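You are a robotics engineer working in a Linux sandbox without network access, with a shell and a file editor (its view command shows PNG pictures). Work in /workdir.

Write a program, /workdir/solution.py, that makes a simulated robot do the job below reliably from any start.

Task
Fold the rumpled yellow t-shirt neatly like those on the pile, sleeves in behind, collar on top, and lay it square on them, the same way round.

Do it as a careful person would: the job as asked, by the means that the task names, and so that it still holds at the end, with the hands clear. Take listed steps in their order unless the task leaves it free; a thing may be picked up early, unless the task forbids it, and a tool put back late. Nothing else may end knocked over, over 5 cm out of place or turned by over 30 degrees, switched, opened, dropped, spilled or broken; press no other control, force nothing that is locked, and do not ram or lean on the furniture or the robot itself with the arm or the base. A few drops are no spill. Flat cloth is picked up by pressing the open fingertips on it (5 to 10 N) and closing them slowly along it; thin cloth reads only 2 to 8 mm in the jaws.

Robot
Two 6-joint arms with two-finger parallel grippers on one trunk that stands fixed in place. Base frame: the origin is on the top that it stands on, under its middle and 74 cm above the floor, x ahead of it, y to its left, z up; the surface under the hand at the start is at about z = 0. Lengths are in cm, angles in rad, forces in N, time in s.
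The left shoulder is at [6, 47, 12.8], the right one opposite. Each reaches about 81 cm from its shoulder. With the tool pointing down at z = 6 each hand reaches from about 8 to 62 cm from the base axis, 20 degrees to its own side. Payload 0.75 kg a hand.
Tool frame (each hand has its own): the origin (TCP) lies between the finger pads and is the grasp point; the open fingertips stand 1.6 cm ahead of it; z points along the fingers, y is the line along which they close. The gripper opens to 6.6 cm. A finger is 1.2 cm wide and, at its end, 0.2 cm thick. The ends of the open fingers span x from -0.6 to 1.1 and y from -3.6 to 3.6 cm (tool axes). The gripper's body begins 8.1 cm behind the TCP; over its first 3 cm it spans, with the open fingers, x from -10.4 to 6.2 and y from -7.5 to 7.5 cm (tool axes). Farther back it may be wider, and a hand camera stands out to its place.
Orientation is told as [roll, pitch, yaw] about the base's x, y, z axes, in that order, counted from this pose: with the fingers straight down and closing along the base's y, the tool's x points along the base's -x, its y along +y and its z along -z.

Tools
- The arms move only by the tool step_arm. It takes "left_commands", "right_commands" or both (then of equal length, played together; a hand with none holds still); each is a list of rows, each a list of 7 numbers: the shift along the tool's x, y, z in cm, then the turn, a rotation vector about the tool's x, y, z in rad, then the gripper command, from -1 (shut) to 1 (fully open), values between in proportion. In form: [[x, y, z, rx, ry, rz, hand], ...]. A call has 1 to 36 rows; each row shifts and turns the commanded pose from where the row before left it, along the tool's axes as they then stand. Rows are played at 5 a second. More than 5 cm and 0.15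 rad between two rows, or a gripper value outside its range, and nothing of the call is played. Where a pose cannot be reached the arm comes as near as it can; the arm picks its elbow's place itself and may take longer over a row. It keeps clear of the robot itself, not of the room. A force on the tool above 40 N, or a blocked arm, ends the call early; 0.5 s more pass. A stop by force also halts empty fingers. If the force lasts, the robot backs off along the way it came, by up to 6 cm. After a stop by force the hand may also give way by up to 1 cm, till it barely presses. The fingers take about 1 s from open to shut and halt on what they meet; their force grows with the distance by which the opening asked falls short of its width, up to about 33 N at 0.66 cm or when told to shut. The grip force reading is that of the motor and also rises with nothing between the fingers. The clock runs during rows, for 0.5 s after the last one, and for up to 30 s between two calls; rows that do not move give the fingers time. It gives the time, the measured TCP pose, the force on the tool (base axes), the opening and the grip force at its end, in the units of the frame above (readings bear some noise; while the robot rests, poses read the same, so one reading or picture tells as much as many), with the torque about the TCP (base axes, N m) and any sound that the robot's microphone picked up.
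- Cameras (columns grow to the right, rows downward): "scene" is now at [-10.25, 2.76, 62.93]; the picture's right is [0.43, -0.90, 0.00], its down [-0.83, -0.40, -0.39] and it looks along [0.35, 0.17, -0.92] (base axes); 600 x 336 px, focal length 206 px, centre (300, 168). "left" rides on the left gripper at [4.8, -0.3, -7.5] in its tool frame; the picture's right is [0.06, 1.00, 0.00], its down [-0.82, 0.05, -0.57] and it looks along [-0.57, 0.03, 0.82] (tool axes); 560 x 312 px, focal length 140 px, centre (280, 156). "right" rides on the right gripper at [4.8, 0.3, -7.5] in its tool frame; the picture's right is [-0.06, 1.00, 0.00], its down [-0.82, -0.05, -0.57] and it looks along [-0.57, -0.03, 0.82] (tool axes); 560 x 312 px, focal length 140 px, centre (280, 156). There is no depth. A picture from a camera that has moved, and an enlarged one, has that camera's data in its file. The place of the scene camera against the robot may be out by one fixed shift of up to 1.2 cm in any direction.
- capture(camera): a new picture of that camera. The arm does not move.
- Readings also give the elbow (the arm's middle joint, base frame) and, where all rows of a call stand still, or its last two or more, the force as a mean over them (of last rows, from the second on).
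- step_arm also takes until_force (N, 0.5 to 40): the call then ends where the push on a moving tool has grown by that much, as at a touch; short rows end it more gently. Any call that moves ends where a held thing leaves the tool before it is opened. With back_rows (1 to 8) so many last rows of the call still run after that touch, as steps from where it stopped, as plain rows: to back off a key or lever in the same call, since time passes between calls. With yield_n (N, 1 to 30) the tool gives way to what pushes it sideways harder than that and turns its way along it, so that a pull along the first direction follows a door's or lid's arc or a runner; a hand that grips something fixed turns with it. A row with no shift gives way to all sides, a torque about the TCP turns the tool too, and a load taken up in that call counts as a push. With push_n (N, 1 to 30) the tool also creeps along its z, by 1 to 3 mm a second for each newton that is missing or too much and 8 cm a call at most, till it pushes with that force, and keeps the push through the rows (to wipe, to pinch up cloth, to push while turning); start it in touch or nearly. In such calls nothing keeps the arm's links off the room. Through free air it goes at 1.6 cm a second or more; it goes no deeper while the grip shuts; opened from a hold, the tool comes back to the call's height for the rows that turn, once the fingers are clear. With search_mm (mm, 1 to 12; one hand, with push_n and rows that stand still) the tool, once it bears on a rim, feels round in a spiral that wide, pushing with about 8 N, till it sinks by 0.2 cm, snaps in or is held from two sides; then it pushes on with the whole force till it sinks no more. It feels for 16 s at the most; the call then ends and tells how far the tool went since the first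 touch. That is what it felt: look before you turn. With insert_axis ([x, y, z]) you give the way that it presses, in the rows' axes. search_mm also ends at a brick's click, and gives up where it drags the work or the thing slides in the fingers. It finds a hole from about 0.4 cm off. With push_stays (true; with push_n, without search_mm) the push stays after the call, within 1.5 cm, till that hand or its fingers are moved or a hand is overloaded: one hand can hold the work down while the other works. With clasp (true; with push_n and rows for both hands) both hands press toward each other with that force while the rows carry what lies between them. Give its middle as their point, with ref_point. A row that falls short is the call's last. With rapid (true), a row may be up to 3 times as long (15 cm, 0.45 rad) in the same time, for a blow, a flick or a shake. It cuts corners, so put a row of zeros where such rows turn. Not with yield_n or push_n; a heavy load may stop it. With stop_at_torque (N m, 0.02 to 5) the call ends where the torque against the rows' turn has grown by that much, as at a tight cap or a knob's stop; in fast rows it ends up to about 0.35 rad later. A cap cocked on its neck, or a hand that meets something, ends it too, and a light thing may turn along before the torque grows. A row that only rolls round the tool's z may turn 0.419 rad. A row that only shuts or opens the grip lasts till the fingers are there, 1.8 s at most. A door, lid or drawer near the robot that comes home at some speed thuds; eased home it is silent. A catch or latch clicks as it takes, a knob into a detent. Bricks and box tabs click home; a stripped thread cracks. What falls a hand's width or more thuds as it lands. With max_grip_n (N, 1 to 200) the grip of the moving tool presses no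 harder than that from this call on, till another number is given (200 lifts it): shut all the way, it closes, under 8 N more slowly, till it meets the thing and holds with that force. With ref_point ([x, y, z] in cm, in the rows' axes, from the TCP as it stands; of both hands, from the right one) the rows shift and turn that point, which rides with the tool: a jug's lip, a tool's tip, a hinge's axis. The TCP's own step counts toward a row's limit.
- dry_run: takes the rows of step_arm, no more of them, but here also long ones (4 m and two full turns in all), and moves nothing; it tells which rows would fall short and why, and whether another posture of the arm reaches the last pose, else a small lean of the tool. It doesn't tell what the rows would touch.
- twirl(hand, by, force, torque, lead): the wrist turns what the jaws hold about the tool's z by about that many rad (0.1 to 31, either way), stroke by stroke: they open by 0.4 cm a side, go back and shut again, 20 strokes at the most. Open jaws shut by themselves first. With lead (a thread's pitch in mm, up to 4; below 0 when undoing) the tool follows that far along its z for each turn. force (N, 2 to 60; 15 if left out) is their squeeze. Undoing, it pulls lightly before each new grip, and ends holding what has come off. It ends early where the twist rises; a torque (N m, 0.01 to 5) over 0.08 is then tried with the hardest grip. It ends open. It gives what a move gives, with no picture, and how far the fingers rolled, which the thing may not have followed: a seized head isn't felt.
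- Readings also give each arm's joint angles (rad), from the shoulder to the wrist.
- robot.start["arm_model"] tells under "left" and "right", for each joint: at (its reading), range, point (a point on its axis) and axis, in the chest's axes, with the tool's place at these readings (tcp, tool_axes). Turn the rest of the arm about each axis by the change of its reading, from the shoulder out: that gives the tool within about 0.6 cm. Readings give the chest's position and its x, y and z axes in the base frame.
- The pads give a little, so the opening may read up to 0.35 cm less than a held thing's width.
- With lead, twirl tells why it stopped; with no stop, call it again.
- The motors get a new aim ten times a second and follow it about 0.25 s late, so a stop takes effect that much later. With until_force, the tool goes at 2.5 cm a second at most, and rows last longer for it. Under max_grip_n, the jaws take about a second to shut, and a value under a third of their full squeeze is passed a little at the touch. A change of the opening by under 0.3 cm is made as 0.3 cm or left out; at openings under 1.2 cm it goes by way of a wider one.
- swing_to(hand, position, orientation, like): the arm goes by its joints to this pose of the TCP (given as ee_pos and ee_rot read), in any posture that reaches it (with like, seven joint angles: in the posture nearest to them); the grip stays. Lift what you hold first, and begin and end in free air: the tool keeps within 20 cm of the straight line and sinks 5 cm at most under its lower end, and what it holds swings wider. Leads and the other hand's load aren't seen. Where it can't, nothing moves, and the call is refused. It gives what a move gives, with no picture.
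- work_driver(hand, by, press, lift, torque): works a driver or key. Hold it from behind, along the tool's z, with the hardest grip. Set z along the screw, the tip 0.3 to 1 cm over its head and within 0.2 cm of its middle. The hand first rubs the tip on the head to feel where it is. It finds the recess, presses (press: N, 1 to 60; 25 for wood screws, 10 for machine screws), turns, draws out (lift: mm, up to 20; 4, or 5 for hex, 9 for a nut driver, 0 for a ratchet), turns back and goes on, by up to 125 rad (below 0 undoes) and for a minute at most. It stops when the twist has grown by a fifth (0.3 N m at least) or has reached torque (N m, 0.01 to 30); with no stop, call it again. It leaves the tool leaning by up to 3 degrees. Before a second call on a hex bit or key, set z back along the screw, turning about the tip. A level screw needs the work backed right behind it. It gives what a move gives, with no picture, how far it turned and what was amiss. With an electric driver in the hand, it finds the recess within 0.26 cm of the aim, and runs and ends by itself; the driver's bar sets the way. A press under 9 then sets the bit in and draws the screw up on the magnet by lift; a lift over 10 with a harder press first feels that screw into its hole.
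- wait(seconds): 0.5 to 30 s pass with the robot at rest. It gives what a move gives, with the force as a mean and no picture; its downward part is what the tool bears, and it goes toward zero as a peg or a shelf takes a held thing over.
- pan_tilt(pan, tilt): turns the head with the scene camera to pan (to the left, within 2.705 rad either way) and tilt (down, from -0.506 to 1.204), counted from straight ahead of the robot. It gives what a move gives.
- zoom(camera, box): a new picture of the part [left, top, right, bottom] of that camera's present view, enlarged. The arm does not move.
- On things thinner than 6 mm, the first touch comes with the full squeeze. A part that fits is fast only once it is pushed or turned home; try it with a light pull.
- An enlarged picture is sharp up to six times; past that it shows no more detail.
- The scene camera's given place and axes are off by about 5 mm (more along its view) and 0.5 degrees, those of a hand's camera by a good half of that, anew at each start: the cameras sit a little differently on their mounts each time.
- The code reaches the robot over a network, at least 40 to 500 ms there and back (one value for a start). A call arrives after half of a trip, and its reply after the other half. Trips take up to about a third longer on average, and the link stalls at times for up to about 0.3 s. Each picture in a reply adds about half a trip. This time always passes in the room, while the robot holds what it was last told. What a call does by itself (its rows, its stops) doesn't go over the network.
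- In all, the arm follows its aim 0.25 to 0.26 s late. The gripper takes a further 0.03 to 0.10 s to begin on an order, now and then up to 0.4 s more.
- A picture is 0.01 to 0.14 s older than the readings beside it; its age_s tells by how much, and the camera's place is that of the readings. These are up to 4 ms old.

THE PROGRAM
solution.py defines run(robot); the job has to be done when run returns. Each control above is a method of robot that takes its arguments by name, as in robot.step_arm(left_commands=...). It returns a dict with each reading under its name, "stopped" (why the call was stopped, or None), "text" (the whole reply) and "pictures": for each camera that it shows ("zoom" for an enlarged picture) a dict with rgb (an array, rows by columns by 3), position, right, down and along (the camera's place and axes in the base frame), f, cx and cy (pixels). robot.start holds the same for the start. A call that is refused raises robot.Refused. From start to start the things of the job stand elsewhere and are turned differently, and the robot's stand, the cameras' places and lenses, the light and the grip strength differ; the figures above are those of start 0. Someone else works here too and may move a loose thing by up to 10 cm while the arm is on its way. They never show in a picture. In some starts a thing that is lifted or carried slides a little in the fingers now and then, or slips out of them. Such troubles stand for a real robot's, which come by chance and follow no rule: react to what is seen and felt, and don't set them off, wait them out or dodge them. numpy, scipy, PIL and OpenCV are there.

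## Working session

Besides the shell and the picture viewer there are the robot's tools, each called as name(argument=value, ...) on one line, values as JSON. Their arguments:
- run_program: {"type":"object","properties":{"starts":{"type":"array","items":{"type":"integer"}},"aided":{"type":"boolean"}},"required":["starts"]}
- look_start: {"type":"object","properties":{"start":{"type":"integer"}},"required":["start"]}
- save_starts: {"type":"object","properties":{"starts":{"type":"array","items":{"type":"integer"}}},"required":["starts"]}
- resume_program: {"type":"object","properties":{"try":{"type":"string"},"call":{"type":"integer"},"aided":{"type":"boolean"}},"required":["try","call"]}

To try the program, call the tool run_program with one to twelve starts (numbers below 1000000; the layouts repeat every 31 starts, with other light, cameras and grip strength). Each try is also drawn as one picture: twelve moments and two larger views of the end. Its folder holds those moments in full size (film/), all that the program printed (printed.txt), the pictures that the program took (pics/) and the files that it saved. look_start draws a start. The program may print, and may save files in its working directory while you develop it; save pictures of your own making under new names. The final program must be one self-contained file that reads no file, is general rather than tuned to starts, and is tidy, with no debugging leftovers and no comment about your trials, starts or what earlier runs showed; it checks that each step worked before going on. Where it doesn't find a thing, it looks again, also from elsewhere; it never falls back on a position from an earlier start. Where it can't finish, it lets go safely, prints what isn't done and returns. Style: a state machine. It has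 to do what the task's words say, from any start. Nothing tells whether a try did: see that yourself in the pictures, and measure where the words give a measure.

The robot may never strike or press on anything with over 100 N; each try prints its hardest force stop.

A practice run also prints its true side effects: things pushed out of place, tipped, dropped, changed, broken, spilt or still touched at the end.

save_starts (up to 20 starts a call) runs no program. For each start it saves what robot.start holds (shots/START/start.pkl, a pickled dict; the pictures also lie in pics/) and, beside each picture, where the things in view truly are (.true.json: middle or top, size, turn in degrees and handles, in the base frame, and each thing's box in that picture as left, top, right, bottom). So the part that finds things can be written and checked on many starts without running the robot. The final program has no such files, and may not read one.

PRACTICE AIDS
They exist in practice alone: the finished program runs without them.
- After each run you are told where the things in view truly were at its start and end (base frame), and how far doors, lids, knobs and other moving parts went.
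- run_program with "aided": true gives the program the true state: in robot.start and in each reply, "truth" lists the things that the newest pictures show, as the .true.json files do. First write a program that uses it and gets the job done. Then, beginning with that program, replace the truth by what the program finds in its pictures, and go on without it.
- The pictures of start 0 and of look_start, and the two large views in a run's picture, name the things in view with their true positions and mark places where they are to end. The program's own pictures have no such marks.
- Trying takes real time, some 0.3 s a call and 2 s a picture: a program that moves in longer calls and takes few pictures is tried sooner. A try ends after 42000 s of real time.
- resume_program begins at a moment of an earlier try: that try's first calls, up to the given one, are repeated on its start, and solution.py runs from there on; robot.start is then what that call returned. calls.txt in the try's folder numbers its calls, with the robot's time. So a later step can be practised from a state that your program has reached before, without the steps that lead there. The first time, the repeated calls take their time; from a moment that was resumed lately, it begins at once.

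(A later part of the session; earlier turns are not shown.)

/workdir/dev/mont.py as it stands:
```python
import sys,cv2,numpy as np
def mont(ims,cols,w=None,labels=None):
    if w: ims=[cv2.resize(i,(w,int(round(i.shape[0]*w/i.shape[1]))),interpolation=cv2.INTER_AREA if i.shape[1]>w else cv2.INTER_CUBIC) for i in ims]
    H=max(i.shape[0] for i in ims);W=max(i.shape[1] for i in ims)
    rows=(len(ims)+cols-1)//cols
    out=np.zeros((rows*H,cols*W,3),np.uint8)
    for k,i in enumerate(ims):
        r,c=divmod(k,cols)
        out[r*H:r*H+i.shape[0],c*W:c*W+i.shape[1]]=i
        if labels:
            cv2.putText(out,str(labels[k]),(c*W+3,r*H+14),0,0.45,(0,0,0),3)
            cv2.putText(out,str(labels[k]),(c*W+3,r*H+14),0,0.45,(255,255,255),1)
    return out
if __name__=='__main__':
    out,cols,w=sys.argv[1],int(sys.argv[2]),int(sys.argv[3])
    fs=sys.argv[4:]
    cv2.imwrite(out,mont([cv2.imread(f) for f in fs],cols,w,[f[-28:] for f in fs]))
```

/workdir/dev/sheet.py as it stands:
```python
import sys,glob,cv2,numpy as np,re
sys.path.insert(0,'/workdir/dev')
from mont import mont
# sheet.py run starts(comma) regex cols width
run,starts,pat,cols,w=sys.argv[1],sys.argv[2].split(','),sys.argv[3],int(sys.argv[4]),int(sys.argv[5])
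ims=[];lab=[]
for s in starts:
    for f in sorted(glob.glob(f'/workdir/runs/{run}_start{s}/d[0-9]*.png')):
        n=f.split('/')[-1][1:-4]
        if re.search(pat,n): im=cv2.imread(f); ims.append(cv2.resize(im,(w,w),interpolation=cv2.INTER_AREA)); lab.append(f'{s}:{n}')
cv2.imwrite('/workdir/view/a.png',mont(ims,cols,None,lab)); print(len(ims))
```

```bash
cd /workdir; cat dev/brief.py; python dev/brief.py 027 38,70,46,47,50,57 | cut -c1-230
```

```text
import sys,re
run=sys.argv[1]
for s in sys.argv[2].split(','):
    print('==',s)
    for l in open(f'/workdir/runs/{run}_start{s}/log.txt'):
        l=l.rstrip()
        m=re.match(r'\[(\d+)\] (\d+)s/\d+ look area (\d+) print (\d+)(.*)',l)
        if m:
            t=m[5]; t=re.sub(r' hems \[([\d.]*).*?\]',r' h\1',t); t=re.sub(r'folded |side|hem|print | +(?=[-\d])(?<=\[ )',' ',t); t=re.sub(r' +',' ',t).replace('collar','c').replace('r 0.','r.').replace('s -0.','s-.').replace('s 0.','s.')
            if int(m[3])>600 or 'len' in t: print(f' [{m[1]}] {m[2]}s A{m[3]} P{m[4]}{t}',end='')
        elif re.match(r'\[\d+\] \S+ [A-Z_]+$',l): print(' >',l.split()[-1]) if l.split()[-1] not in('CALIBRATE','CHECK_PILE') else 0
        elif re.search('TEXT|SETBACK|no plan|Error|CRASH|SLOW|^[a-z_]+: |FINISHED|packet',l): print('   ',l.strip()[:200])
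== 38
 > SHAKE_OUT
 [35] 54s A976 P34 c 0.12 h17.1 > LAY_BY_SHOULDERS
 [49] 81s A1358 P65 c 0.33 h0.5 | () len 40.4 top 2.2 (r.18 s-.04) -1(16.2..15.1 r.05 b 0.1) 1(15.2..15.4 r.08 b 0.2) [ -0.6 -12.5] wr 0 > LAY_BY_SHOULDERS
 [63] 109s A1322 P64 c 0.34 h0.8 | () len 40.6 top 1.9 (r.14 s.01) -1(17.5..14.7 r.09 b 0.2) 1(14.0..15.6 r.07 b 0.2) [ -0.3 -12.6] wr 2 > LAY_BY_HEM
 [77] 136s A1374 P66 c 0.09 h0.2 | () len 41.8 top 1.4 (r.18 s.05) -1(16.9..15.6 r.05 b 0.1) 1(14.9..16.0 r.08 b 0.2) [ 0.1 -14.7] wr 0 > FOLD_FIRST_SIDE
 [91] 163s A1107 P66 | (1,) len 42.7 top 1.0 (r.09 s.02) -1(16.1..15.2 r.04 b 0.0) 1(7.8..9.2 r.29 b 0.8) [ 0.1 -14.1] wr 0 > FOLD_SECOND_SIDE
 [104] 185s A687 P61 | (1, -1) len 42.0 top 1.5 (r.04 s-.04) -1(9.5..9.2 r.29 b 0.7) 1(6.9..6.5 r.09 b 0.2) [ 0. -13.1] wr 1 > FOLD_IN_HALF
    packet None stay 2.0 {'left': (1.9, array([-3. ,  2.4])), 'right': (2.9, array([3. , 2.4]))}
 [118] 210s A397 P70 c 0.28 h | (1, -1) len 21.5 top 1.1 (r.13 s.01) -1(9.6..13.0 r.58 b 0.5) 1(8.1..11.4 r.79 b 1.5) [ 1.2 -12.8] wr 0 > GIVE_UP
    FINISHED [118] 210s/4372 setbacks 0
== 70
 > SHAKE_OUT
 [36] 57s A917 P18 c 0.38 h9.5 > LAY_BY_SHOULDERS
 [50] 84s A1221 P59 c 0.34 h10.4 > LAY_BY_SHOULDERS
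    no plan [(120.3, 600.4), (84.7, 448.4)]
    SETBACK [50] 84s/1958 l [33.2 46.8 23.9] w3.47 q[ 0.  -0.3  1.8 -0.   1.6 -0.6] | r [ 33.1 -46.8  23.8] w3.45 q[ 0.  -0.3  1.8  0.   1.6 -0.1]
    lay_by_shoulders: the hands cannot work there
 > SHAKE_OUT
 [74] 127s A934 P35 c 0.09 h9.3 > LAY_BY_SHOULDERS
 [88] 155s A1364 P57 c 0.29 h0.6 | () len 41.1 top 1.5 (r.12 s.08) -1(17.2..15.9 r.05 b 0.0) 1(13.5..16.9 r.06 b 0.1) [ 0.9 -12.1] wr 0 > FOLD_FIRST_SIDE
 [102] 182s A1123 P65 | (1,) len 41.4 top 2.7 (r.98 s.06) -1(7.2..17.1 r.85 b 1.3) 1(9.3..14.7 r.17 b 0.4) [ 3.3 -12.3] wr 14 > FOLD_FIRST_SIDE
 [117] 209s A1138 P65 c 0.37 h9.9 | (1,) len 41.2 top 3.2 (r.97 s.11) -1(7.9..17.1 r.63 b 1.6) 1(9.0..15.3 r.14 b 0.2) [ 2.7 -11.8] wr 16 > SHAKE_OUT
 [141] 253s A710 P0 c 0.42 h1.3 > GIVE_UP
    FINISHED [141] 253s/5083 setbacks 1
== 46
 > SHAKE_OUT
 [35] 56s A984 P18 c 0.11 h11.5 > LAY_BY_SHOULDERS
 [49] 84s A1376 P59 c 0.37 h1.2 | () len 41.8 top 1.9 (r.24 s.03) -1(17.2..15.3 r.13 b 0.2) 1(13.7..16.0 r.08 b 0.2) [ 0.5 -12.8] wr 7 > FOLD_FIRST_SIDE
 [63] 112s A1170 P62 | (1,) len 42.5 top 2.2 (r.10 s.02) -1(17.9..14.8 r.04 b 0.1) 1(9.3..10.1 r.20 b 0.4) [ 0.2 -12.6] wr 0 > FOLD_SECOND_SIDE
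 [76] 135s A795 P58 | (1, -1) len 42.1 top 2.7 (r.18 s.00) -1(9.4..10.3 r.31 b 0.6) 1(8.2..9.2 r.28 b 0.5) [ 0. -11.5] wr 0 > FOLD_IN_HALF
    packet None stay 6.4 {'left': (1.9, array([-3. ,  2.4])), 'right': (2.7, array([9. , 7.2]))}
 [89] 160s A455 P62 c 0.34 h31.6 | (1, -1) len 22.7 top 1.8 (r.26 s-.01) -1(10.5..13.6 r.87 b 1.7) 1(8.5..11.4 r.10 b 0.2) [ 0. -11.7] wr 1 > SHAKE_OUT
 [112] 202s A868 P18 c 0.39 h2.5 > LAY_BY_HEM
 [126] 230s A1342 P56 c 0.08 h0.9 | () len 41.8 top 1.3 (r.26 s.03) -1(16.6..14.9 r.08 b 0.1) 1(16.0..15.0 r.05 b 0.1) [ 0.3 -14.1] wr 14 > GIVE_UP
    FINISHED [126] 230s/4744 setbacks 0
== 47
 > SHAKE_OUT
 [35] 54s A933 P14 c 0.13 h12.9 > LAY_BY_SHOULDERS
 [49] 80s A1319 P62 c 0.24 h2.1 | () len 41.0 top 1.5 (r.29 s.01) -1(19.5..14.5 r.28 b 0.4) 1(13.7..16.0 r.06 b 0.2) [ -0.3 -13.5] wr 8 > FOLD_FIRST_SIDE
 [63] 106s A1122 P63 | (1,) len 42.4 top 1.2 (r.17 s.02) -1(17.1..14.9 r.05 b 0.1) 1(8.3..9.4 r.33 b 0.8) [ 0.2 -13.6] wr 0 > FOLD_SECOND_SIDE
 [81] 135s A697 P62 | (1, -1) len 41.7 top 1.3 (r.11 s-.04) -1(9.1..9.2 r.18 b 0.5) 1(7.3..7.4 r.12 b 0.3) [ 0.6 -12.3] wr 0 > FOLD_IN_HALF
    packet State.SHIFT_PACKET stay 3.4 {'left': (2.4, array([-7. ,  1.4])), 'right': (4.9, array([4. , 3.2]))}
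 [94] 159s A413 P66 | (1, -1) len 22.1 top 1.7 (r.10 s-.04) -1(11.8..10.5 r.65 b 0.9) 1(7.8..6.5 r.23 b 0.4) [ 0. -12.8] wr 0 > SHIFT_PACKET
    packet State.SHIFT_PACKET stay 3.3 {'left': (2.6, array([-8. ,  1.6])), 'right': (5.1, array([3. , 2.4]))}
 [109] 181s A403 P63 | (1, -1) len 21.8 top 1.6 (r.12 s-.03) -1(10.9..10.3 r.56 b 0.7) 1(7.9..7.3 r.20 b 0.3) [ -0. -12.4] wr 3 > SHIFT_PACKET
    packet State.SHIFT_PACKET stay 3.8 {'left': (2.7, array([-8. ,  3.2])), 'right': (5.2, array([3. , 2.4]))}
 [123] 201s A401 P62 | (1, -1) len 21.8 top 1.6 (r.13 s-.04) -1(10.5..10.5 r.62 b 1.1) 1(7.9..7.6 r.20 b 0.3) [ 0.1 -12.4] wr 4 > SHIFT_PACKET
    packet State.LAY_ON_PILE stay 3.9 {'left': (2.7, array([-9. ,  3.6])), 'right': (5.7, array([3. , 2.4]))}
 [137] 222s A399 P61 | (1, -1) len 21.7 top 1.4 (r.12 s-.03) -1(10.1..10.0 r.66 b 1.1) 1(8.2..8.2 r.19 b 0.2) [ 0.3 -12.4] wr 3 > LAY_ON_PILE
    packet None stay 5.6 {'left': (3.2, array([-14. ,   5.6])), 'right': (6.8, array([3. , 2.4]))}
 [151] 243s A396 P64 c 0.30 h | (1, -1) len 21.6 top 1.3 (r 6.39 s-.03) -1(9.9..6.3 r.55 b 1.0) 1(9.0..9.1 r.20 b 0.3) [ 1.1 -12.7] wr 4 > GIVE_UP
    FINISHED [151] 243s/4979 setbacks 0
== 50
 > SHAKE_OUT
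 [35] 56s A945 P16 c 0.11 h13.1 > LAY_BY_SHOULDERS
 [49] 83s A1350 P57 c 0.22 h0.4 | () len 42.3 top 1.0 (r.23 s.01) -1(15.9..15.5 r.10 b 0.2) 1(14.0..15.8 r.08 b 0.1) [ 0.7 -13.9] wr 13 > FOLD_FIRST_SIDE
 [64] 113s A1078 P67 | (1,) len 41.6 top 1.1 (r.34 s-.02) -1(15.7..15.2 r.33 b 0.4) 1(9.2..9.4 r.17 b 0.3) [ 0.6 -13.7] wr 1 > FOLD_SECOND_SIDE
 [77] 135s A713 P67 | (1, -1) len 41.8 top 1.1 (r.08 s.05) -1(8.8..7.5 r.98 b 2.0) 1(9.4..8.2 r.37 b 0.3) [ 0.1 -12.9] wr 1 > FOLD_FIRST_SIDE
 [92] 162s A1143 P68 c 0.19 h9.9 | (1,) len 41.7 top 1.5 (r 1.03 s-.04) -1(5.0..17.0 r 1.05 b 3.7) 1(10.0..15.9 r.16 b 0.3) [ 3. -13.8] wr 18 > SHAKE_OUT
 [116] 205s A920 P54 c 0.28 h10.5 | () len 37.1 top 2.2 (r 3.29 s-.61) -1(31.3..-0.6 r 1.22 b 1.2) 1(8.9..11.2 r.28 b 0.6) [ 1.8 -14.7] wr 2 > SHAKE_OUT
 [140] 246s A765 P0 c 0.35 h22.3 > GIVE_UP
    FINISHED [140] 246s/5099 setbacks 0
== 57
 > SHAKE_OUT
 [35] 57s A954 P18 c 0.07 h16.1 > LAY_BY_SHOULDERS
 [49] 85s A1323 P60 c 0.34 h0.2 | () len 41.2 top 1.5 (r.12 s.02) -1(17.7..14.9 r.05 b 0.1) 1(12.8..16.1 r.06 b 0.1) [ 0. -13.4] wr 0 > FOLD_FIRST_SIDE
 [63] 112s A1130 P61 | (1,) len 41.7 top 2.4 (r.19 s.01) -1(17.3..14.9 r.11 b 0.4) 1(8.4..9.1 r.26 b 0.5) [ 0.2 -12.8] wr 0 > FOLD_SECOND_SIDE
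 [76] 135s A751 P64 | (1, -1) len 41.7 top 2.4 (r.06 s.05) -1(9.2..9.3 r.34 b 1.0) 1(8.2..8.2 r.12 b 0.2) [ 0.1 -11.4] wr 0 > FOLD_IN_HALF
    packet None stay 1.1 {'left': (1.9, array([-3. ,  1.8])), 'right': (2.3, array([3. , 2.4]))}
 [89] 160s A412 P68 c 0.37 h | (1, -1) len 21.4 top 1.8 (r.32 s.03) -1(11.0..11.6 r.68 b 1.5) 1(8.2..8.7 r.28 b 0.4) [ 0.1 -11.7] wr 0 > SHAKE_OUT
 [114] 205s A813 P10 c 0.45 h5.9 > SHAKE_OUT
 [137] 248s A799 P0 c 0.40 h2.9 > GIVE_UP
    FINISHED [137] 248s/5220 setbacks 0
```

```bash
cd /workdir; python dev/sheet.py 027 38,70,46,47,50,57 'look|setback' 8 225
```

```text
51
```

View /workdir/view/a.png

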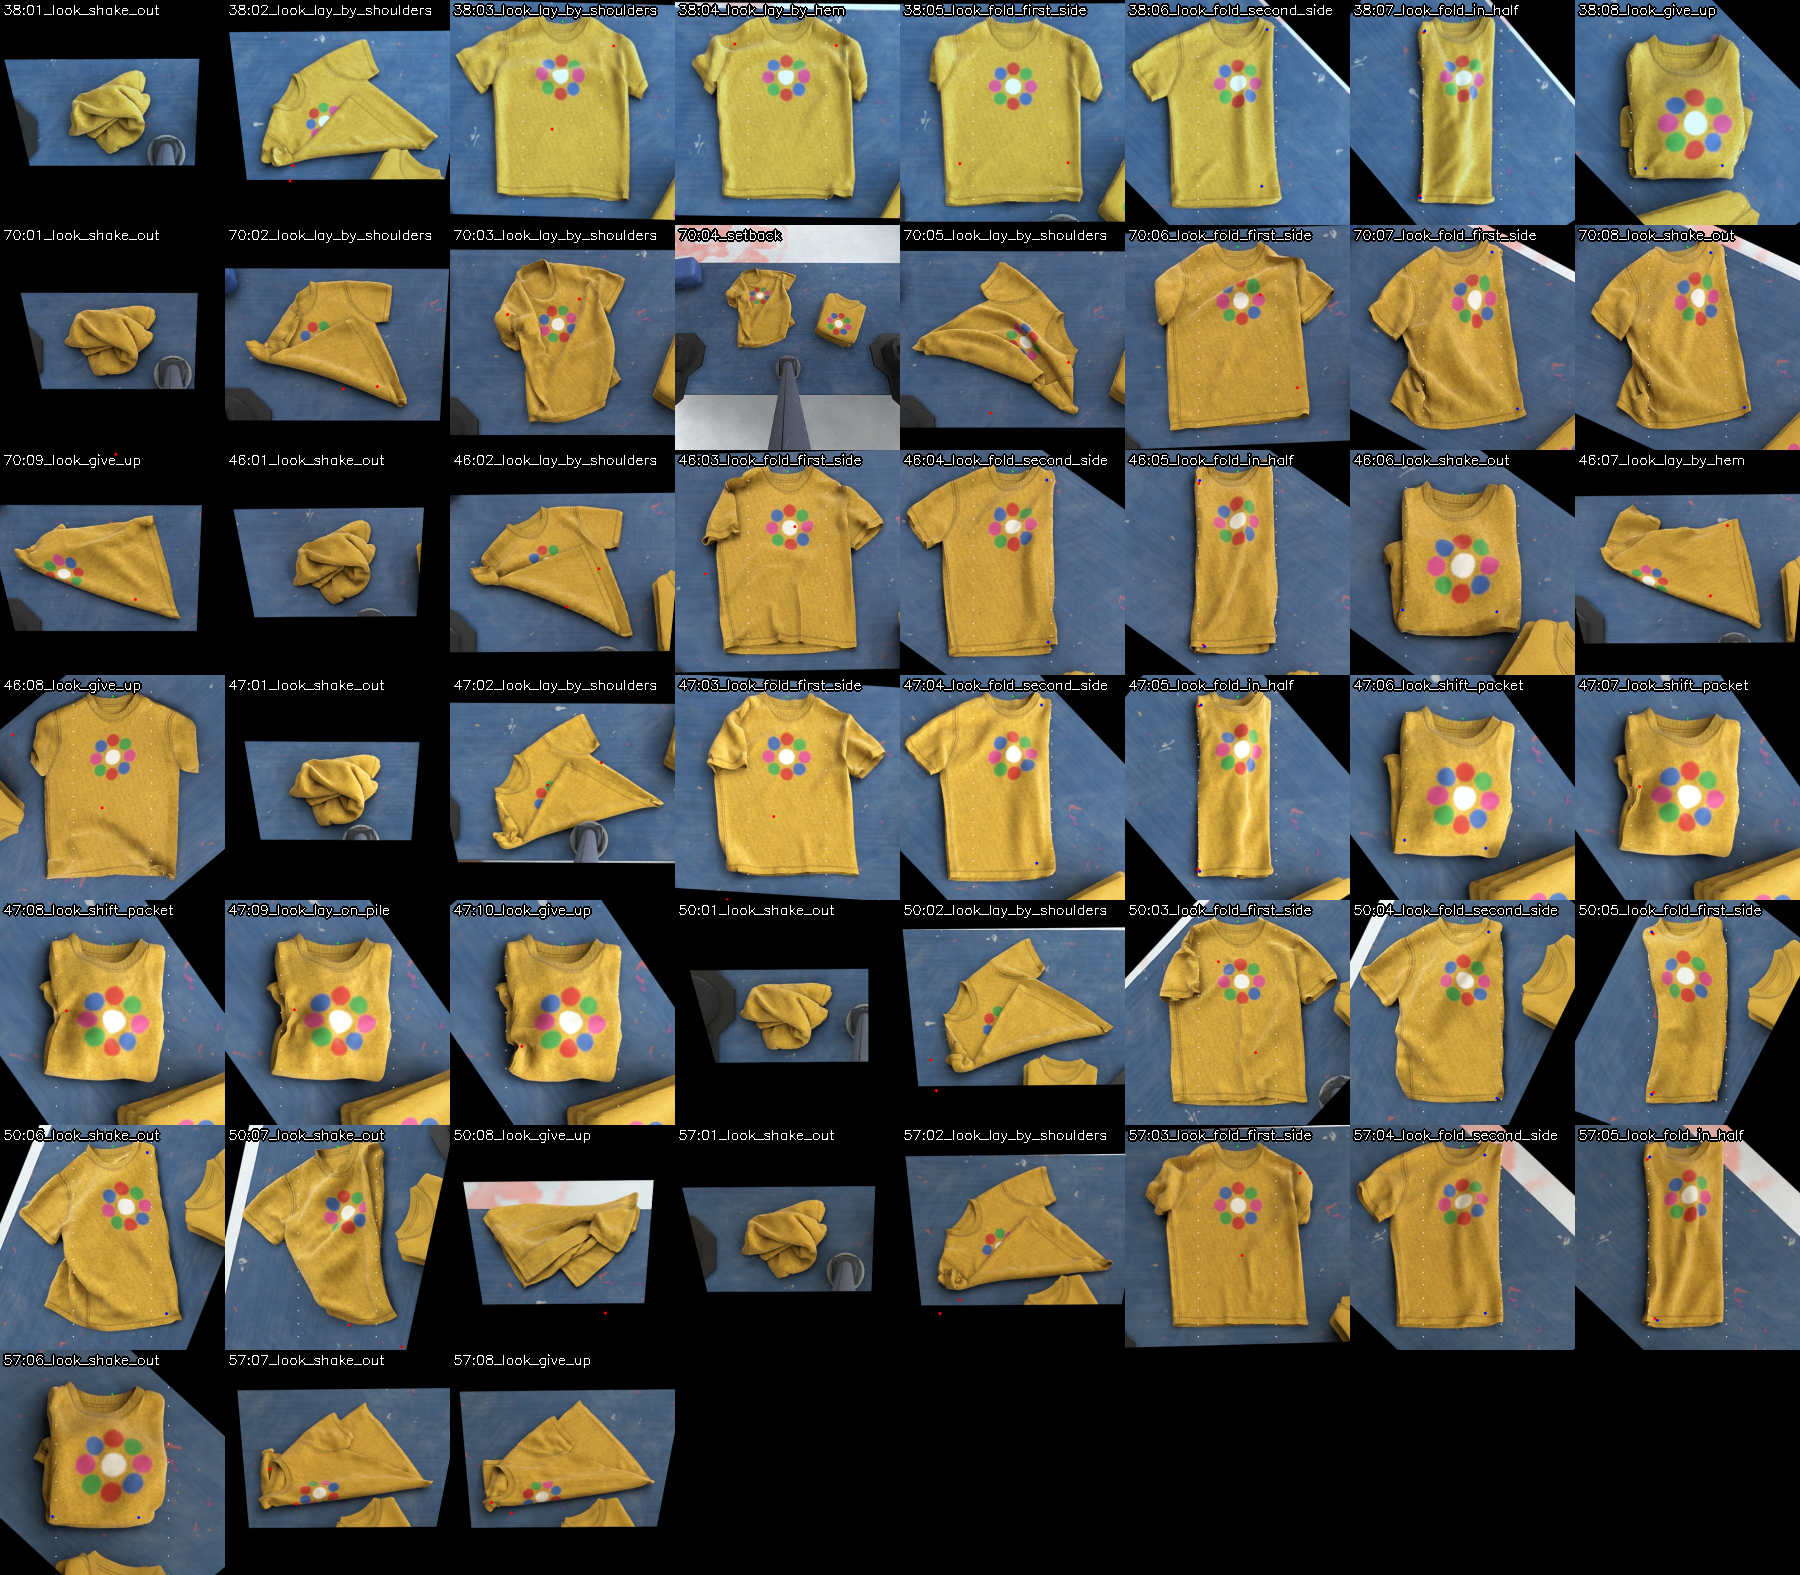

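```bash
cd /workdir; python dev/brief.py 027 35,42,87,74,32,49 | cut -c1-210; python dev/sheet.py 027 35,42,87,74,32,49 'look|setback' 9 200
```

```text
== 35
 > SHAKE_OUT
 [40] 62s A991 P18 c 0.10 h12.4 > LAY_BY_SHOULDERS
 [55] 90s A1376 P55 c 0.23 h0.4 | () len 41.7 top 1.0 (r.12 s.03) -1(17.0..15.6 r.09 b 0.1) 1(14.5..16.1 r.09 b 0.2) [ 0.4 -13.8] wr 0 > FOLD_FIRST_SIDE
    TEXT 61 right hand out of reach, approached as far as the arm can: row 4 (row 4: the arm can't take that pose from this posture; short by 0.4 cm and 0.035 rad)
    SETBACK [61] 104s/2692 l [34.7 49.3 35. ] w0.28 q[-0.2 -0.2  1.4  0.2  1.9  0.3] | r [ 5.2 27.7 33.3] w0.24 q[ 1.6  0.7  0.9 -0.8  0.1  1.6]
    fold_first_side: a hand fell short of its pose
 > RECOVER
 > SHAKE_OUT
 [98] 163s A710 P0 c 0.41 h17.7 > SHAKE_OUT
 [122] 206s A632 P8 c 0.31 h22.8 > SHAKE_OUT
 [145] 248s A651 P0 c 0.43 h18.7 > GIVE_UP
    FINISHED [145] 248s/5425 setbacks 1
== 42
 > SHAKE_OUT
 [35] 55s A1172 P0 c 0.37 h0.8 > LAY_BY_HEM
 [48] 80s A1213 P59 c 0.10 h0.9 | () len 39.0 top 1.0 (r.08 s.04) -1(14.5..16.2 r.15 b 0.7) 1(16.8..15.4 r.05 b 0.1) [ -0.1 -14.3] wr 49 > LAY_BY_SHOULDERS
 [64] 109s A1210 P56 c 0.19 h2.7 | () len 41.3 top 2.3 (r.30 s.05) -1(15.4..13.6 r.03 b 0.1) 1(13.6..14.0 r.12 b 0.1) [ 0. -12.7] wr 3 > FOLD_FIRST_SIDE
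 [80] 141s A1123 P59 | (-1,) len 41.3 top 3.9 (r 1.05 s.05) -1(7.5..8.2 r.25 b 0.4) 1(25.9..12.8 r.70 b 0.8) [ 0.8 -10.6] wr 5 > FOLD_FIRST_SIDE
 [101] 180s A1131 P59 c 0.39 h11.1 | (-1,) len 42.0 top 3.6 (r.94 s.09) -1(8.7..7.5 r.23 b 0.6) 1(26.3..13.0 r.68 b 0.7) [ -0.2 -11. ] wr 8 > SHAKE_OUT
 [126] 226s A797 P0 c 0.41 h16.8 > GIVE_UP
    FINISHED [126] 226s/4739 setbacks 0
== 87
 > SHAKE_OUT
 [40] 62s A985 P19 c 0.10 h12.7 > LAY_BY_SHOULDERS
 [55] 90s A1389 P60 c 0.27 h1.5 | () len 42.3 top 1.6 (r.27 s-.02) -1(16.5..15.2 r.15 b 0.5) 1(16.4..15.2 r.06 b 0.1) [ -0.8 -13.5] wr 0 > FOLD_FIRST_SIDE
 [69] 117s A1139 P67 | (1,) len 42.0 top 1.1 (r.18 s-.06) -1(15.6..15.2 r.34 b 0.3) 1(9.4..11.3 r.23 b 0.6) [ 0.8 -13.3] wr 2 > FOLD_SECOND_SIDE
 [82] 141s A746 P59 | (1, -1) len 41.9 top 1.3 (r.19 s-.06) -1(8.1..8.8 r 1.06 b 1.6) 1(9.2..9.9 r.19 b 0.2) [ 1.1 -12.1] wr 12 > FOLD_FIRST_SIDE
 [97] 169s A1162 P66 c 0.23 h9.0 | (1,) len 42.4 top 1.3 (r.99 s.08) -1(9.7..14.8 r.49 b 0.8) 1(9.0..15.0 r.04 b 0.1) [ 1.9 -13.7] wr 0 > SHAKE_OUT
 [122] 214s A1009 P0 c 0.24 h14.6 > GIVE_UP
    FINISHED [122] 214s/4436 setbacks 0
== 74
 > SHAKE_OUT
 [35] 65s A955 P18 c 0.18 h11.8 > LAY_BY_SHOULDERS
 [51] 100s A1371 P59 c 0.14 h0.4 | () len 42.6 top 1.3 (r.11 s-.04) -1(15.9..15.5 r.07 b 0.2) 1(17.1..15.3 r.07 b 0.1) [ -0.2 -14.6] wr 7 > FOLD_FIRST_SIDE
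 [66] 133s A1101 P61 | (1,) len 43.1 top 1.2 (r.13 s-.00) -1(15.6..15.2 r.03 b 0.1) 1(8.1..8.2 r.27 b 0.9) [ 0.1 -14.3] wr 0 > FOLD_SECOND_SIDE
 [79] 159s A722 P59 | (1, -1) len 42.5 top 1.1 (r.15 s-.05) -1(9.3..9.2 r.38 b 1.1) 1(7.7..7.5 r.08 b 0.2) [ 0.7 -13.4] wr 5 > FOLD_IN_HALF
    packet None stay 1.0 {'left': (1.8, array([-3.,  0.])), 'right': (3.5, array([3. , 2.4]))}
 [93] 188s A412 P66 c 0.26 h41.8 | (1, -1) len 21.9 top 1.1 (r 5.86 s.06) -1(10.0..6.7 r.84 b 2.0) 1(9.1..9.3 r.15 b 0.2) [ 1.8 -13.1] wr 0 > SHAKE_OUT
 [116] 236s A937 P0 c 0.38 h3.3 > GIVE_UP
    FINISHED [116] 236s/4955 setbacks 0
== 32
 > SHAKE_OUT
 [38] 56s A872 P0 c 0.28 h4.3 > SHAKE_OUT
 [63] 98s A921 P0 c 0.43 h2.1 > LAY_BY_HEM
    TEXT 69 right hand out of reach, approached as far as the arm can: row 3 (row 3: joint 5 at its end (1 is at the shoulder); short by 0.2 cm and 0.07 rad)
    SETBACK [69] 112s/3330 l [  0.5 -23.5  40.1] w0.25 q[ 1.7  0.5  0.9 -0.6  0.2  1.5] | r [ 20.3 -40.4  42.3] w0.32 q[-1.  -0.8  1.7  1.1  2.2 -1.8]
    lay_by_hem: a hand fell short of its pose
 > RECOVER
    TEXT 72 right hand out of reach, approached as far as the arm can: row 5 (row 5: joint 5 at its end (1 is at the shoulder); short by 0.3 cm and 0.122 rad)
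 > SHAKE_OUT
 > SHAKE_OUT
 > GIVE_UP
    FINISHED [132] 215s/5145 setbacks 1
== 49
 > SHAKE_OUT
 [37] 66s A860 P0 c 0.42 h2.7 > LAY_BY_HEM
    SETBACK [54] 97s/2747 l [ 10.3 -26.5  -0.3] w0.00 q[ 1.5  1.   0.9 -0.1  0.3  0.1] | r [ 30.9 -32.9   0.3] w0.55 q[ 0.5  0.   2.3 -0.   0.8  0.6]
    lay_by_hem: the fingers did not catch the cloth
 > RECOVER
 [64] 111s A855 P0 c 0.40 h1.7 > LAY_BY_HEM
    SETBACK [70] 127s/3662 l [ -1.2 -23.1  38.9] w0.04 q[ 1.7  0.5  0.8 -0.4  0.4  0.2] | r [ 22.7 -35.6  41.8] w0.39 q[ 0.2 -0.5  1.3  0.4  2.   0.1]
    lay_by_hem: the cloth slipped out of the fingers
 > RECOVER
 > SHAKE_OUT
    SETBACK [113] 204s/4972 l [33.  46.9 24.1] w3.49 q[ 0.  -0.3  1.8  0.   1.6 -0.7] | r [ 32.7 -46.8  23.4] w3.48 q[ 0.  -0.3  1.8 -0.   1.6 -0.2]
    assess: the shirt is nowhere to be seen
 > RECOVER
    SETBACK [130] 225s/5018 l [32.9 46.9 23.7] w3.49 q[ 0.  -0.3  1.8  0.   1.6 -0. ] | r [ 32.9 -46.9  23.5] w3.48 q[ 0.  -0.3  1.8  0.   1.6 -0. ]
    assess: the shirt is nowhere to be seen
 > GIVE_UP
    FINISHED [131] 225s/5020 setbacks 4
44
```

View /workdir/view/a.png

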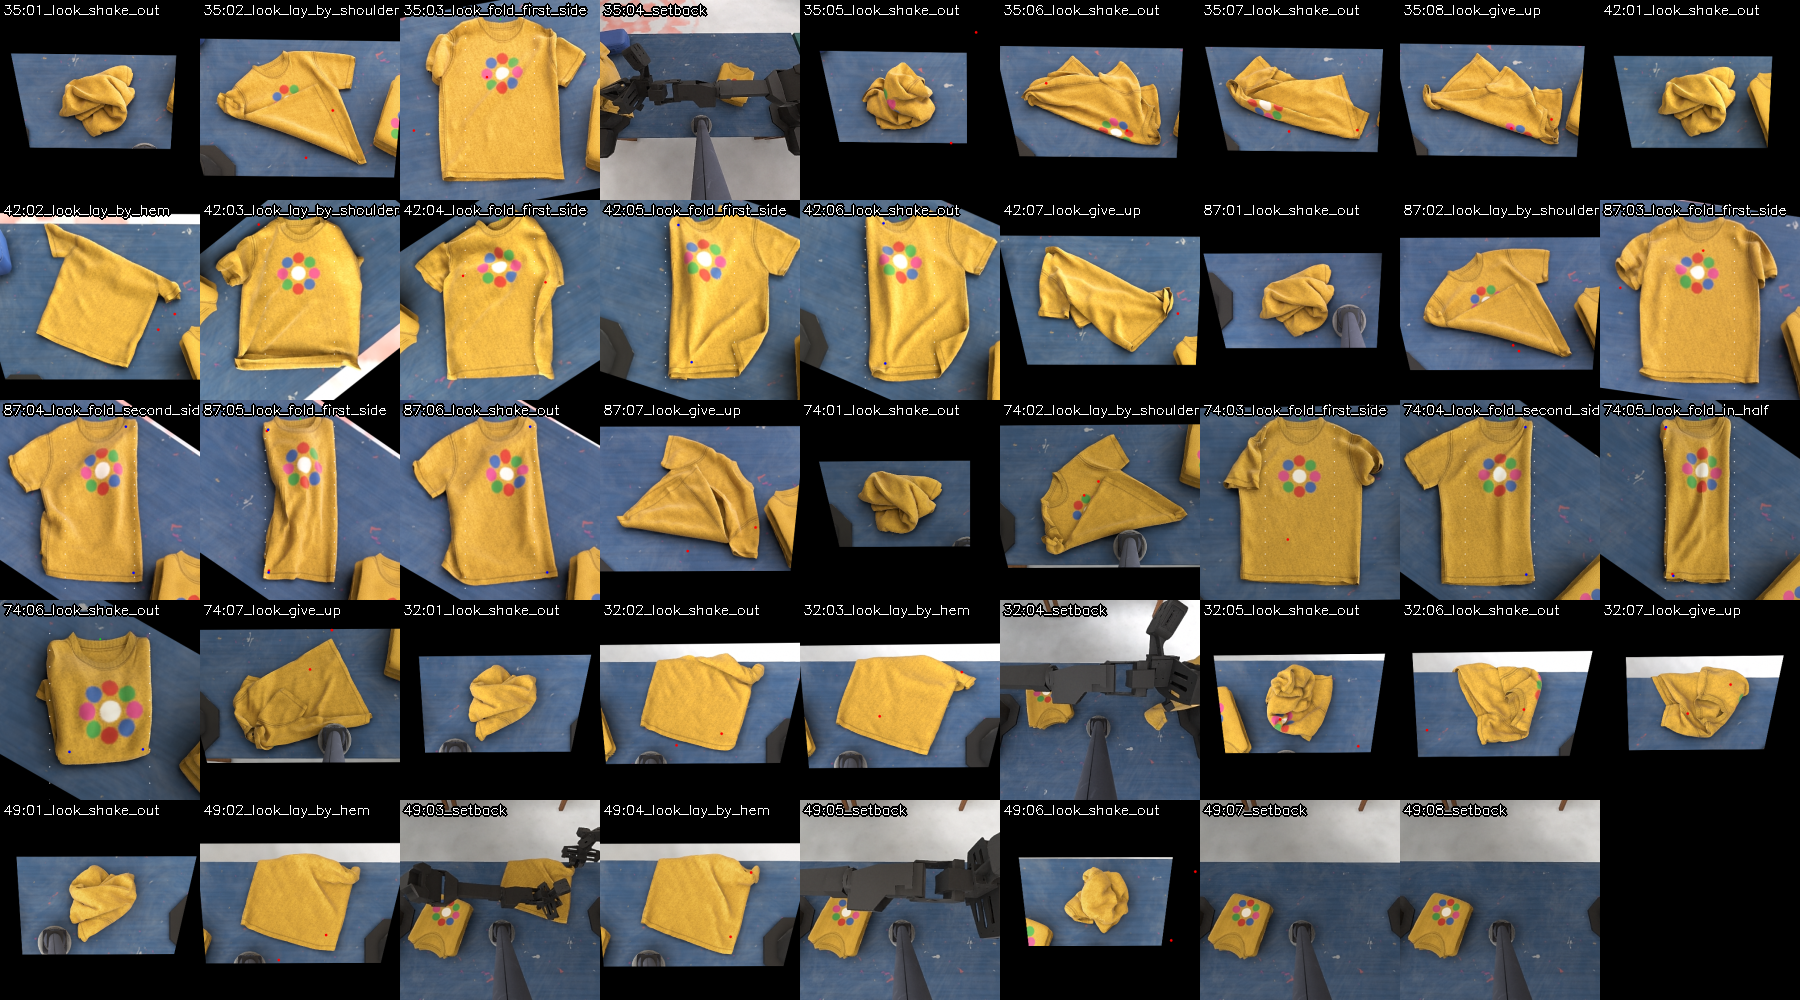

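```bash
cd /workdir; for s in 027_start{38,46,47,57,74} 026_start{56,40,12,45,60,52}; do echo == $s; awk '/FOLD_SECOND_SIDE$/{p=1} p&&/press|truth|laid/{print} /FOLD_IN_HALF$/{h=1} h&&/truth/{exit}' runs/$s/log.txt | sed -e 's/corners.*//' -e 's/ *press \(.\) r=[0-9]* tilt=\([0-9]*\).* e\[/ \1 t\2 e[/' -e 's/ *laid \[[0-9]*\] [0-9s\/]*/ laid/' -e 's/ *truth */ T /' | tr '\n' ';' | tr -s ' ' | cut -c1-640; echo; done; diff old/src026/i_job.py src/i_job.py | grep -E 'STRETCH|MARGINS|HALF_' | cut -c1-200; grep -n 'CREASE =' old/src026/*.py
```

```text
== 027_start38
 l t0 e[0. 0.] W0.44 8s; r t0 e[ 0.2 -0.1] W0.26 8s; laid l err[-0. -0.1 0.2] w0.41 | r err[ 0.2 -0.1 -0. ] w0.22; T neck (-0.6 -0.1 0.2) own (-5.4 -41.3 0.2) (0.7 -42.1 0.1) (-9.4 -8.3 0.1) (2.4 -7.1 0.7) top 3.6 open 0.48 ; l t35 e[0.3 0.1] W0.63 10s; r t50 e[-0.2 0.3] W0.70 10s; laid l err[0.1 0.1 0. ] w0.30 | r err[-0.3 -0.1 -0.3] w0.22; T neck (0.2 0.0 0.2) own (-4.7 -14.8 0.2) (3.3 -15.0 0.1) (-7.3 -7.4 0.1) (3.5 -6.8 1.2) top 4.5 open 0.28 ;

== 027_start46
 l t0 e[-0.2 -0.2] W0.33 8s; r t0 e[0.1 0.2] W0.44 8s; laid l err[-0. -0.2 0.4] w0.33 | r err[0.3 0.1 0.1] w0.37; T neck (-0.8 0.3 0.2) own (-6.9 -41.0 0.2) (2.1 -38.2 0.7) (-6.0 -7.6 0.4) (2.3 -6.9 0.5) top 2.6 open 0.53 ; l t30 e[ 0. -0.4] W0.67 10s; r t45 e[-0.2 0.3] W0.37 10s; laid l err[ 0.2 0.3 -0.2] w0.22 | r err[-0.2 0.3 0.3] w0.30; T neck (-0.3 0.6 0.2) own (-8.6 -8.4 0.1) (0.9 -10.4 1.0) (-5.5 -7.0 1.2) (2.7 -7.1 0.5) top 3.7 open 0.32 ;

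== 027_start47
 l t0 e[-0.1 0.2] W0.32 15s; r t0 e[-0. 0.] W0.24 15s; laid l err[-0.1 -0.1 0.3] w0.32 | r err[ 0.3 -0.1 -0. ] w0.26; T neck (-0.3 -0.3 0.2) own (-3.5 -41.2 0.2) (1.0 -41.8 0.2) (-8.2 -7.6 0.1) (1.1 -6.3 0.5) top 3.4 open 0.48 ; l t35 e[-0.1 -0.6] W0.24 9s; r t30 e[0.1 0.1] W0.61 9s; laid l err[0.2 0.1 0.1] w0.22 | r err[-0.2 -0.2 -0.2] w0.20; T neck (-0.1 0.2 0.2) own (-6.7 -7.2 0.1) (-2.1 -9.6 0.1) (-7.3 -5.4 1.8) (1.5 -6.0 0.6) top 4.6 open 0.28 ;

== 027_start57
 l t0 e[-0.2 0.1] W0.45 8s; r t0 e[0. 0.1] W0.61 8s; laid l err[ 0.1 -0.1 0.1] w0.38 | r err[ 0.4 -0.2 -0.1] w0.22; T neck (-1.6 0.0 0.2) own (-6.9 -40.8 0.2) (0.7 -38.9 0.5) (1.0 -9.3 1.8) (-1.5 -6.5 1.3) top 3.2 open 0.5 ; l t30 e[ 0. -0.4] W0.70 10s; r t50 e[-0.2 0.2] W0.70 10s; laid l err[0.3 0.1 0. ] w0.19 | r err[-0.1 0. 0.7] w0.22; T neck (-1.7 0.3 0.2) own (-8.6 -10.4 0.2) (-0.6 -11.1 0.4) (-0.4 -7.8 2.5) (-2.5 -5.3 1.2) top 4.7 open 0.28 ;

== 027_start74
 l t0 e[-0. 0.] W0.37 10s; r t0 e[0.3 0.1] W0.37 10s; laid l err[-0. -0. 0.3] w0.34 | r err[ 0.3 0.1 -0.2] w0.34; T neck (-0.4 -0.2 0.2) own (-6.9 -41.6 0.2) (-0.2 -42.7 0.2) (-8.9 -8.4 0.1) (1.6 -6.9 0.8) top 2.6 open 0.5 ; l t30 e[ 0.2 -0.3] W0.37 13s; r t45 e[-0.2 0.3] W0.37 13s; laid l err[0.4 0.2 0.1] w0.20 | r err[-0.1 -0.3 -0.4] w0.24; T neck (0.5 0.2 0.2) own (-7.1 -10.8 0.1) (-2.1 -9.9 0.1) (-6.7 -6.6 1.6) (2.7 -5.7 0.8) top 3.8 open 0.29 ;

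== 026_start56
 l t0 e[-0.1 0.2] W0.48 8s; r t0 e[ 0.3 -0.4] W0.40 8s; laid l err[ 0. -0. 0.2] w0.42 | r err[ 0.3 0. -0.1] w0.36; T neck (0.2 -0.3 0.2) own (-3.7 -41.7 0.2) (1.9 -41.5 0.2) (-4.1 -8.0 0.1) (2.4 -7.0 0.7) top 2.3 open 0.53 ; l t30 e[-0.1 -0.4] W0.40 9s; r t30 e[-0.2 0.3] W0.76 9s; laid l err[-0.3 -0.1 0.2] w0.18 | r err[0.1 0.3 0.2] w0.36; T neck (0.1 0.1 0.2) own (-4.9 -9.4 0.1) (1.1 -9.5 0.2) (-3.5 -6.1 1.2) (3.8 -6.1 2.1) top 3.6 open 0.3 ;

== 026_start40
 l t0 e[ 0.1 -0.1] W0.68 10s; r t0 e[ 0.3 -0.4] W0.28 10s; laid l err[0. 0. 0.3] w0.31 | r err[ 0.3 0.1 -0.2] w0.25; T neck (-1.9 -0.1 0.2) own (-9.4 -41.8 0.2) (2.3 -39.8 0.4) (-4.0 -7.3 0.1) (0.4 -7.4 1.3) top 3.2 open 0.55 ; l t30 e[-0.1 -0.2] W0.65 11s; r t30 e[-0.1 0.1] W0.71 11s; laid l err[ 0.2 0.4 -0. ] w0.19 | r err[ 0.3 0.1 -0.1] w0.34; T neck (-1.0 0.0 0.2) own (-3.5 -13.7 0.2) (3.3 -7.9 0.4) (-3.4 -6.2 0.4) (1.5 -6.5 2.8) top 4.2 open 0.3 ;

== 026_start12
 l t0 e[-0.1 0.2] W0.44 9s; r t0 e[ 0.3 -0.3] W0.41 9s; laid l err[-0. -0.1 0.2] w0.37 | r err[ 0.2 -0. -0.2] w0.41; T neck (-0.8 -0.2 0.2) own (-8.0 -41.6 0.2) (2.0 -42.9 0.5) (-8.0 -8.9 0.1) (-0.5 -8.9 1.3) top 2.4 open 0.54 ; l t30 e[-0.1 -0.1] W0.30 12s; r t50 e[-0.3 0.1] W0.52 12s; laid l err[ 0.3 0.3 -0.1] w0.30 | r err[-0.3 0. 0.7] w0.22; T neck (-0.6 0.2 0.2) own (-5.3 -10.8 0.2) (1.9 -10.3 0.4) (-6.3 -5.9 1.6) (-0.6 -6.6 2.2) top 3.9 open 0.29 ;

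== 026_start45
 l t0 e[-0.2 0.1] W0.55 9s; r t0 e[0.2 0. ] W0.30 9s; laid l err[-0. -0.2 0.1] w0.30 | r err[0.1 0.1 0.1] w0.26; T neck (-1.7 -0.0 0.2) own (-6.9 -41.5 0.2) (0.1 -40.1 0.2) (-7.8 -8.2 0.3) (0.3 -7.6 1.4) top 2.6 open 0.52 ; l t30 e[ 0. -0.2] W0.44 9s; r t30 e[-0.2 0.3] W0.85 9s; laid l err[ 0.4 0. -0. ] w0.18 | r err[ 0. -0.1 -0.1] w0.18; T neck (-1.2 0.3 0.2) own (-5.9 -10.7 0.1) (1.0 -9.0 0.1) (-6.4 -5.9 1.8) (0.2 -6.3 2.3) top 3.8 open 0.29 ;

== 026_start60
 l t0 e[-0. 0.1] W0.55 11s; r t0 e[ 0.2 -0.3] W0.23 11s; laid l err[ 0.1 -0. 0.3] w0.44 | r err[ 0. 0.1 -0.2] w0.23; T neck (-1.3 -0.0 0.2) own (-7.4 -41.1 0.2) (-0.2 -41.2 0.2) (-7.4 -8.9 0.1) (0.9 -6.1 1.5) top 3.4 open 0.52 ; l t30 e[ 0.1 -0.1] W0.78 14s; r t30 e[0. 0.2] W0.36 14s; laid l err[-0.2 -0.8 0.7] w0.29 | r err[-0.4 -0.1 0.4] w0.32; T neck (-0.9 0.4 0.2) own (-7.3 -12.8 0.1) (1.5 -10.9 0.1) (-6.8 -6.5 2.1) (0.7 -5.1 2.4) top 4.6 open 0.28 ;

== 026_start52
 l t0 e[ 0. -0.1] W0.61 10s; r t0 e[0.1 0. ] W0.63 10s; laid l err[ 0.1 -0. -0. ] w0.36 | r err[0.1 0. 0.1] w0.21; T neck (-0.1 -0.1 0.2) own (-5.6 -42.5 0.2) (4.2 -41.2 0.8) (-3.1 -6.5 0.6) (5.3 -10.3 0.1) top 2.9 open 0.55 ; l t30 e[ 0.2 -0.3] W0.50 10s; r t50 e[-0.5 0.4] W0.21 10s; laid l err[ 0.2 -0. 0.2] w0.46 | r err[-0. 0.1 0.1] w0.19; T neck (-0.1 0.1 0.2) own (-7.2 -9.5 0.2) (5.9 -12.3 0.1) (-2.4 -4.9 1.4) (3.9 -9.3 1.4) top 3.7 open 0.31 ;

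<     FOLD_OPENING, STRETCH, SLACK = 3.2, 1.4, 0.6
<     FIRST_MARGINS, SECOND_MARGINS, HEM_RISE = (-0.4, -0.5), (0.2, -0.3), 0.72
>     FOLD_OPENING, STRETCH, SLACK = 3.2, 1.1, 0.2
>     FIRST_MARGINS, SECOND_MARGINS, HEM_RISE = (-0.1, -0.4), (0.2, -0.2), 0.72
<     HALF_OPENING, HALF_INSET, SPREAD = 3.6, 2.0, 0.2
>     HALF_OPENING, HALF_INSET, HALF_SURPLUS = 3.6, 2.0, 0.9
>         faults += [abs(trunk.width(v) - 2 * Pile.HALF_SIZE[0]) / 2.4 for v in (-4, -18)]
<             spots[OTHER[top_hand]][1] = spots[top_hand][1] - max(np.linalg.norm(top - hem), 36.5) - self.STRETCH
>             spots[OTHER[top_hand]][1] = spots[top_hand][1] - max(np.linalg.norm(top - hem), 35.5) - self.STRETCH
<         ends = self._crease_ends(way, top + self.SECOND_MARGINS[0], self._hem_crease(way) + self.SECOND_MARGINS[1])
>         ends = self._crease_ends(way, top + self.SECOND_MARGINS[0], self._hem_crease(way) + self.SECOND_MARGINS[1], 2.3)
<         frame, spots = self.trunk.frame, self._inside_creases(-self.trunk.length / 2, self.HALF_INSET)
>         frame, spots = self.trunk.frame, self._inside_creases(-self.trunk.length / 2 - self.HALF_SURPLUS, self.HALF_INSET)
old/src026/d_pattern.py:7:CREASE, HEM_CREASE = 9.4, 8.7
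```

```bash
cd /workdir; cat dev/mont.py; ls runs/027_start74 runs/027_start74/film | head -50; python - <<'EOF'
import sys,glob,cv2; sys.path.insert(0,'dev')
import numpy as np
fs=['027_start38/d08*','027_start46/d06*','027_start47/d06*','027_start57/d06*','027_start74/d06*']+[f'026_start{s}/d06*' for s in (56,40,12,45,60)]
ims=[cv2.resize(cv2.imread(glob.glob('runs/'+f)[0])[20:-20,20:-20],(360,360),interpolation=cv2.INTER_AREA) for f in fs]
cv2.imwrite('view/a.png',np.vstack([np.hstack(ims[:5]),np.hstack(ims[5:])]))
EOF
```

```text
import sys,cv2,numpy as np
def mont(ims,cols,w=None,labels=None):
    if w: ims=[cv2.resize(i,(w,int(round(i.shape[0]*w/i.shape[1]))),interpolation=cv2.INTER_AREA if i.shape[1]>w else cv2.INTER_CUBIC) for i in ims]
    H=max(i.shape[0] for i in ims);W=max(i.shape[1] for i in ims)
    rows=(len(ims)+cols-1)//cols
    out=np.zeros((rows*H,cols*W,3),np.uint8)
    for k,i in enumerate(ims):
        r,c=divmod(k,cols)
        out[r*H:r*H+i.shape[0],c*W:c*W+i.shape[1]]=i
        if labels:
            cv2.putText(out,str(labels[k]),(c*W+3,r*H+14),0,0.45,(0,0,0),3)
            cv2.putText(out,str(labels[k]),(c*W+3,r*H+14),0,0.45,(255,255,255),1)
    return out
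if __name__=='__main__':
    out,cols,w=sys.argv[1],int(sys.argv[2]),int(sys.argv[3])
    fs=sys.argv[4:]
    cv2.imwrite(out,mont([cv2.imread(f) for f in fs],cols,w,[f[-28:] for f in fs]))
runs/027_start74:
calls.txt
d01_look_shake_out.png
d02_look_lay_by_shoulders.png
d03_look_fold_first_side.png
d04_look_fold_second_side.png
d05_look_fold_in_half.png
d06_look_shake_out.png
d07_look_give_up.png
film
film.png
log.txt
pics
printed.txt
solution.py
states.txt
times.txt
truth.txt

runs/027_start74/film:
00_0s.png
01_14s.png
02_37s.png
03_56s.png
04_73s.png
05_100s.png
06_113s.png
07_141s.png
08_159s.png
09_188s.png
10_222s.png
11_238s.png
```

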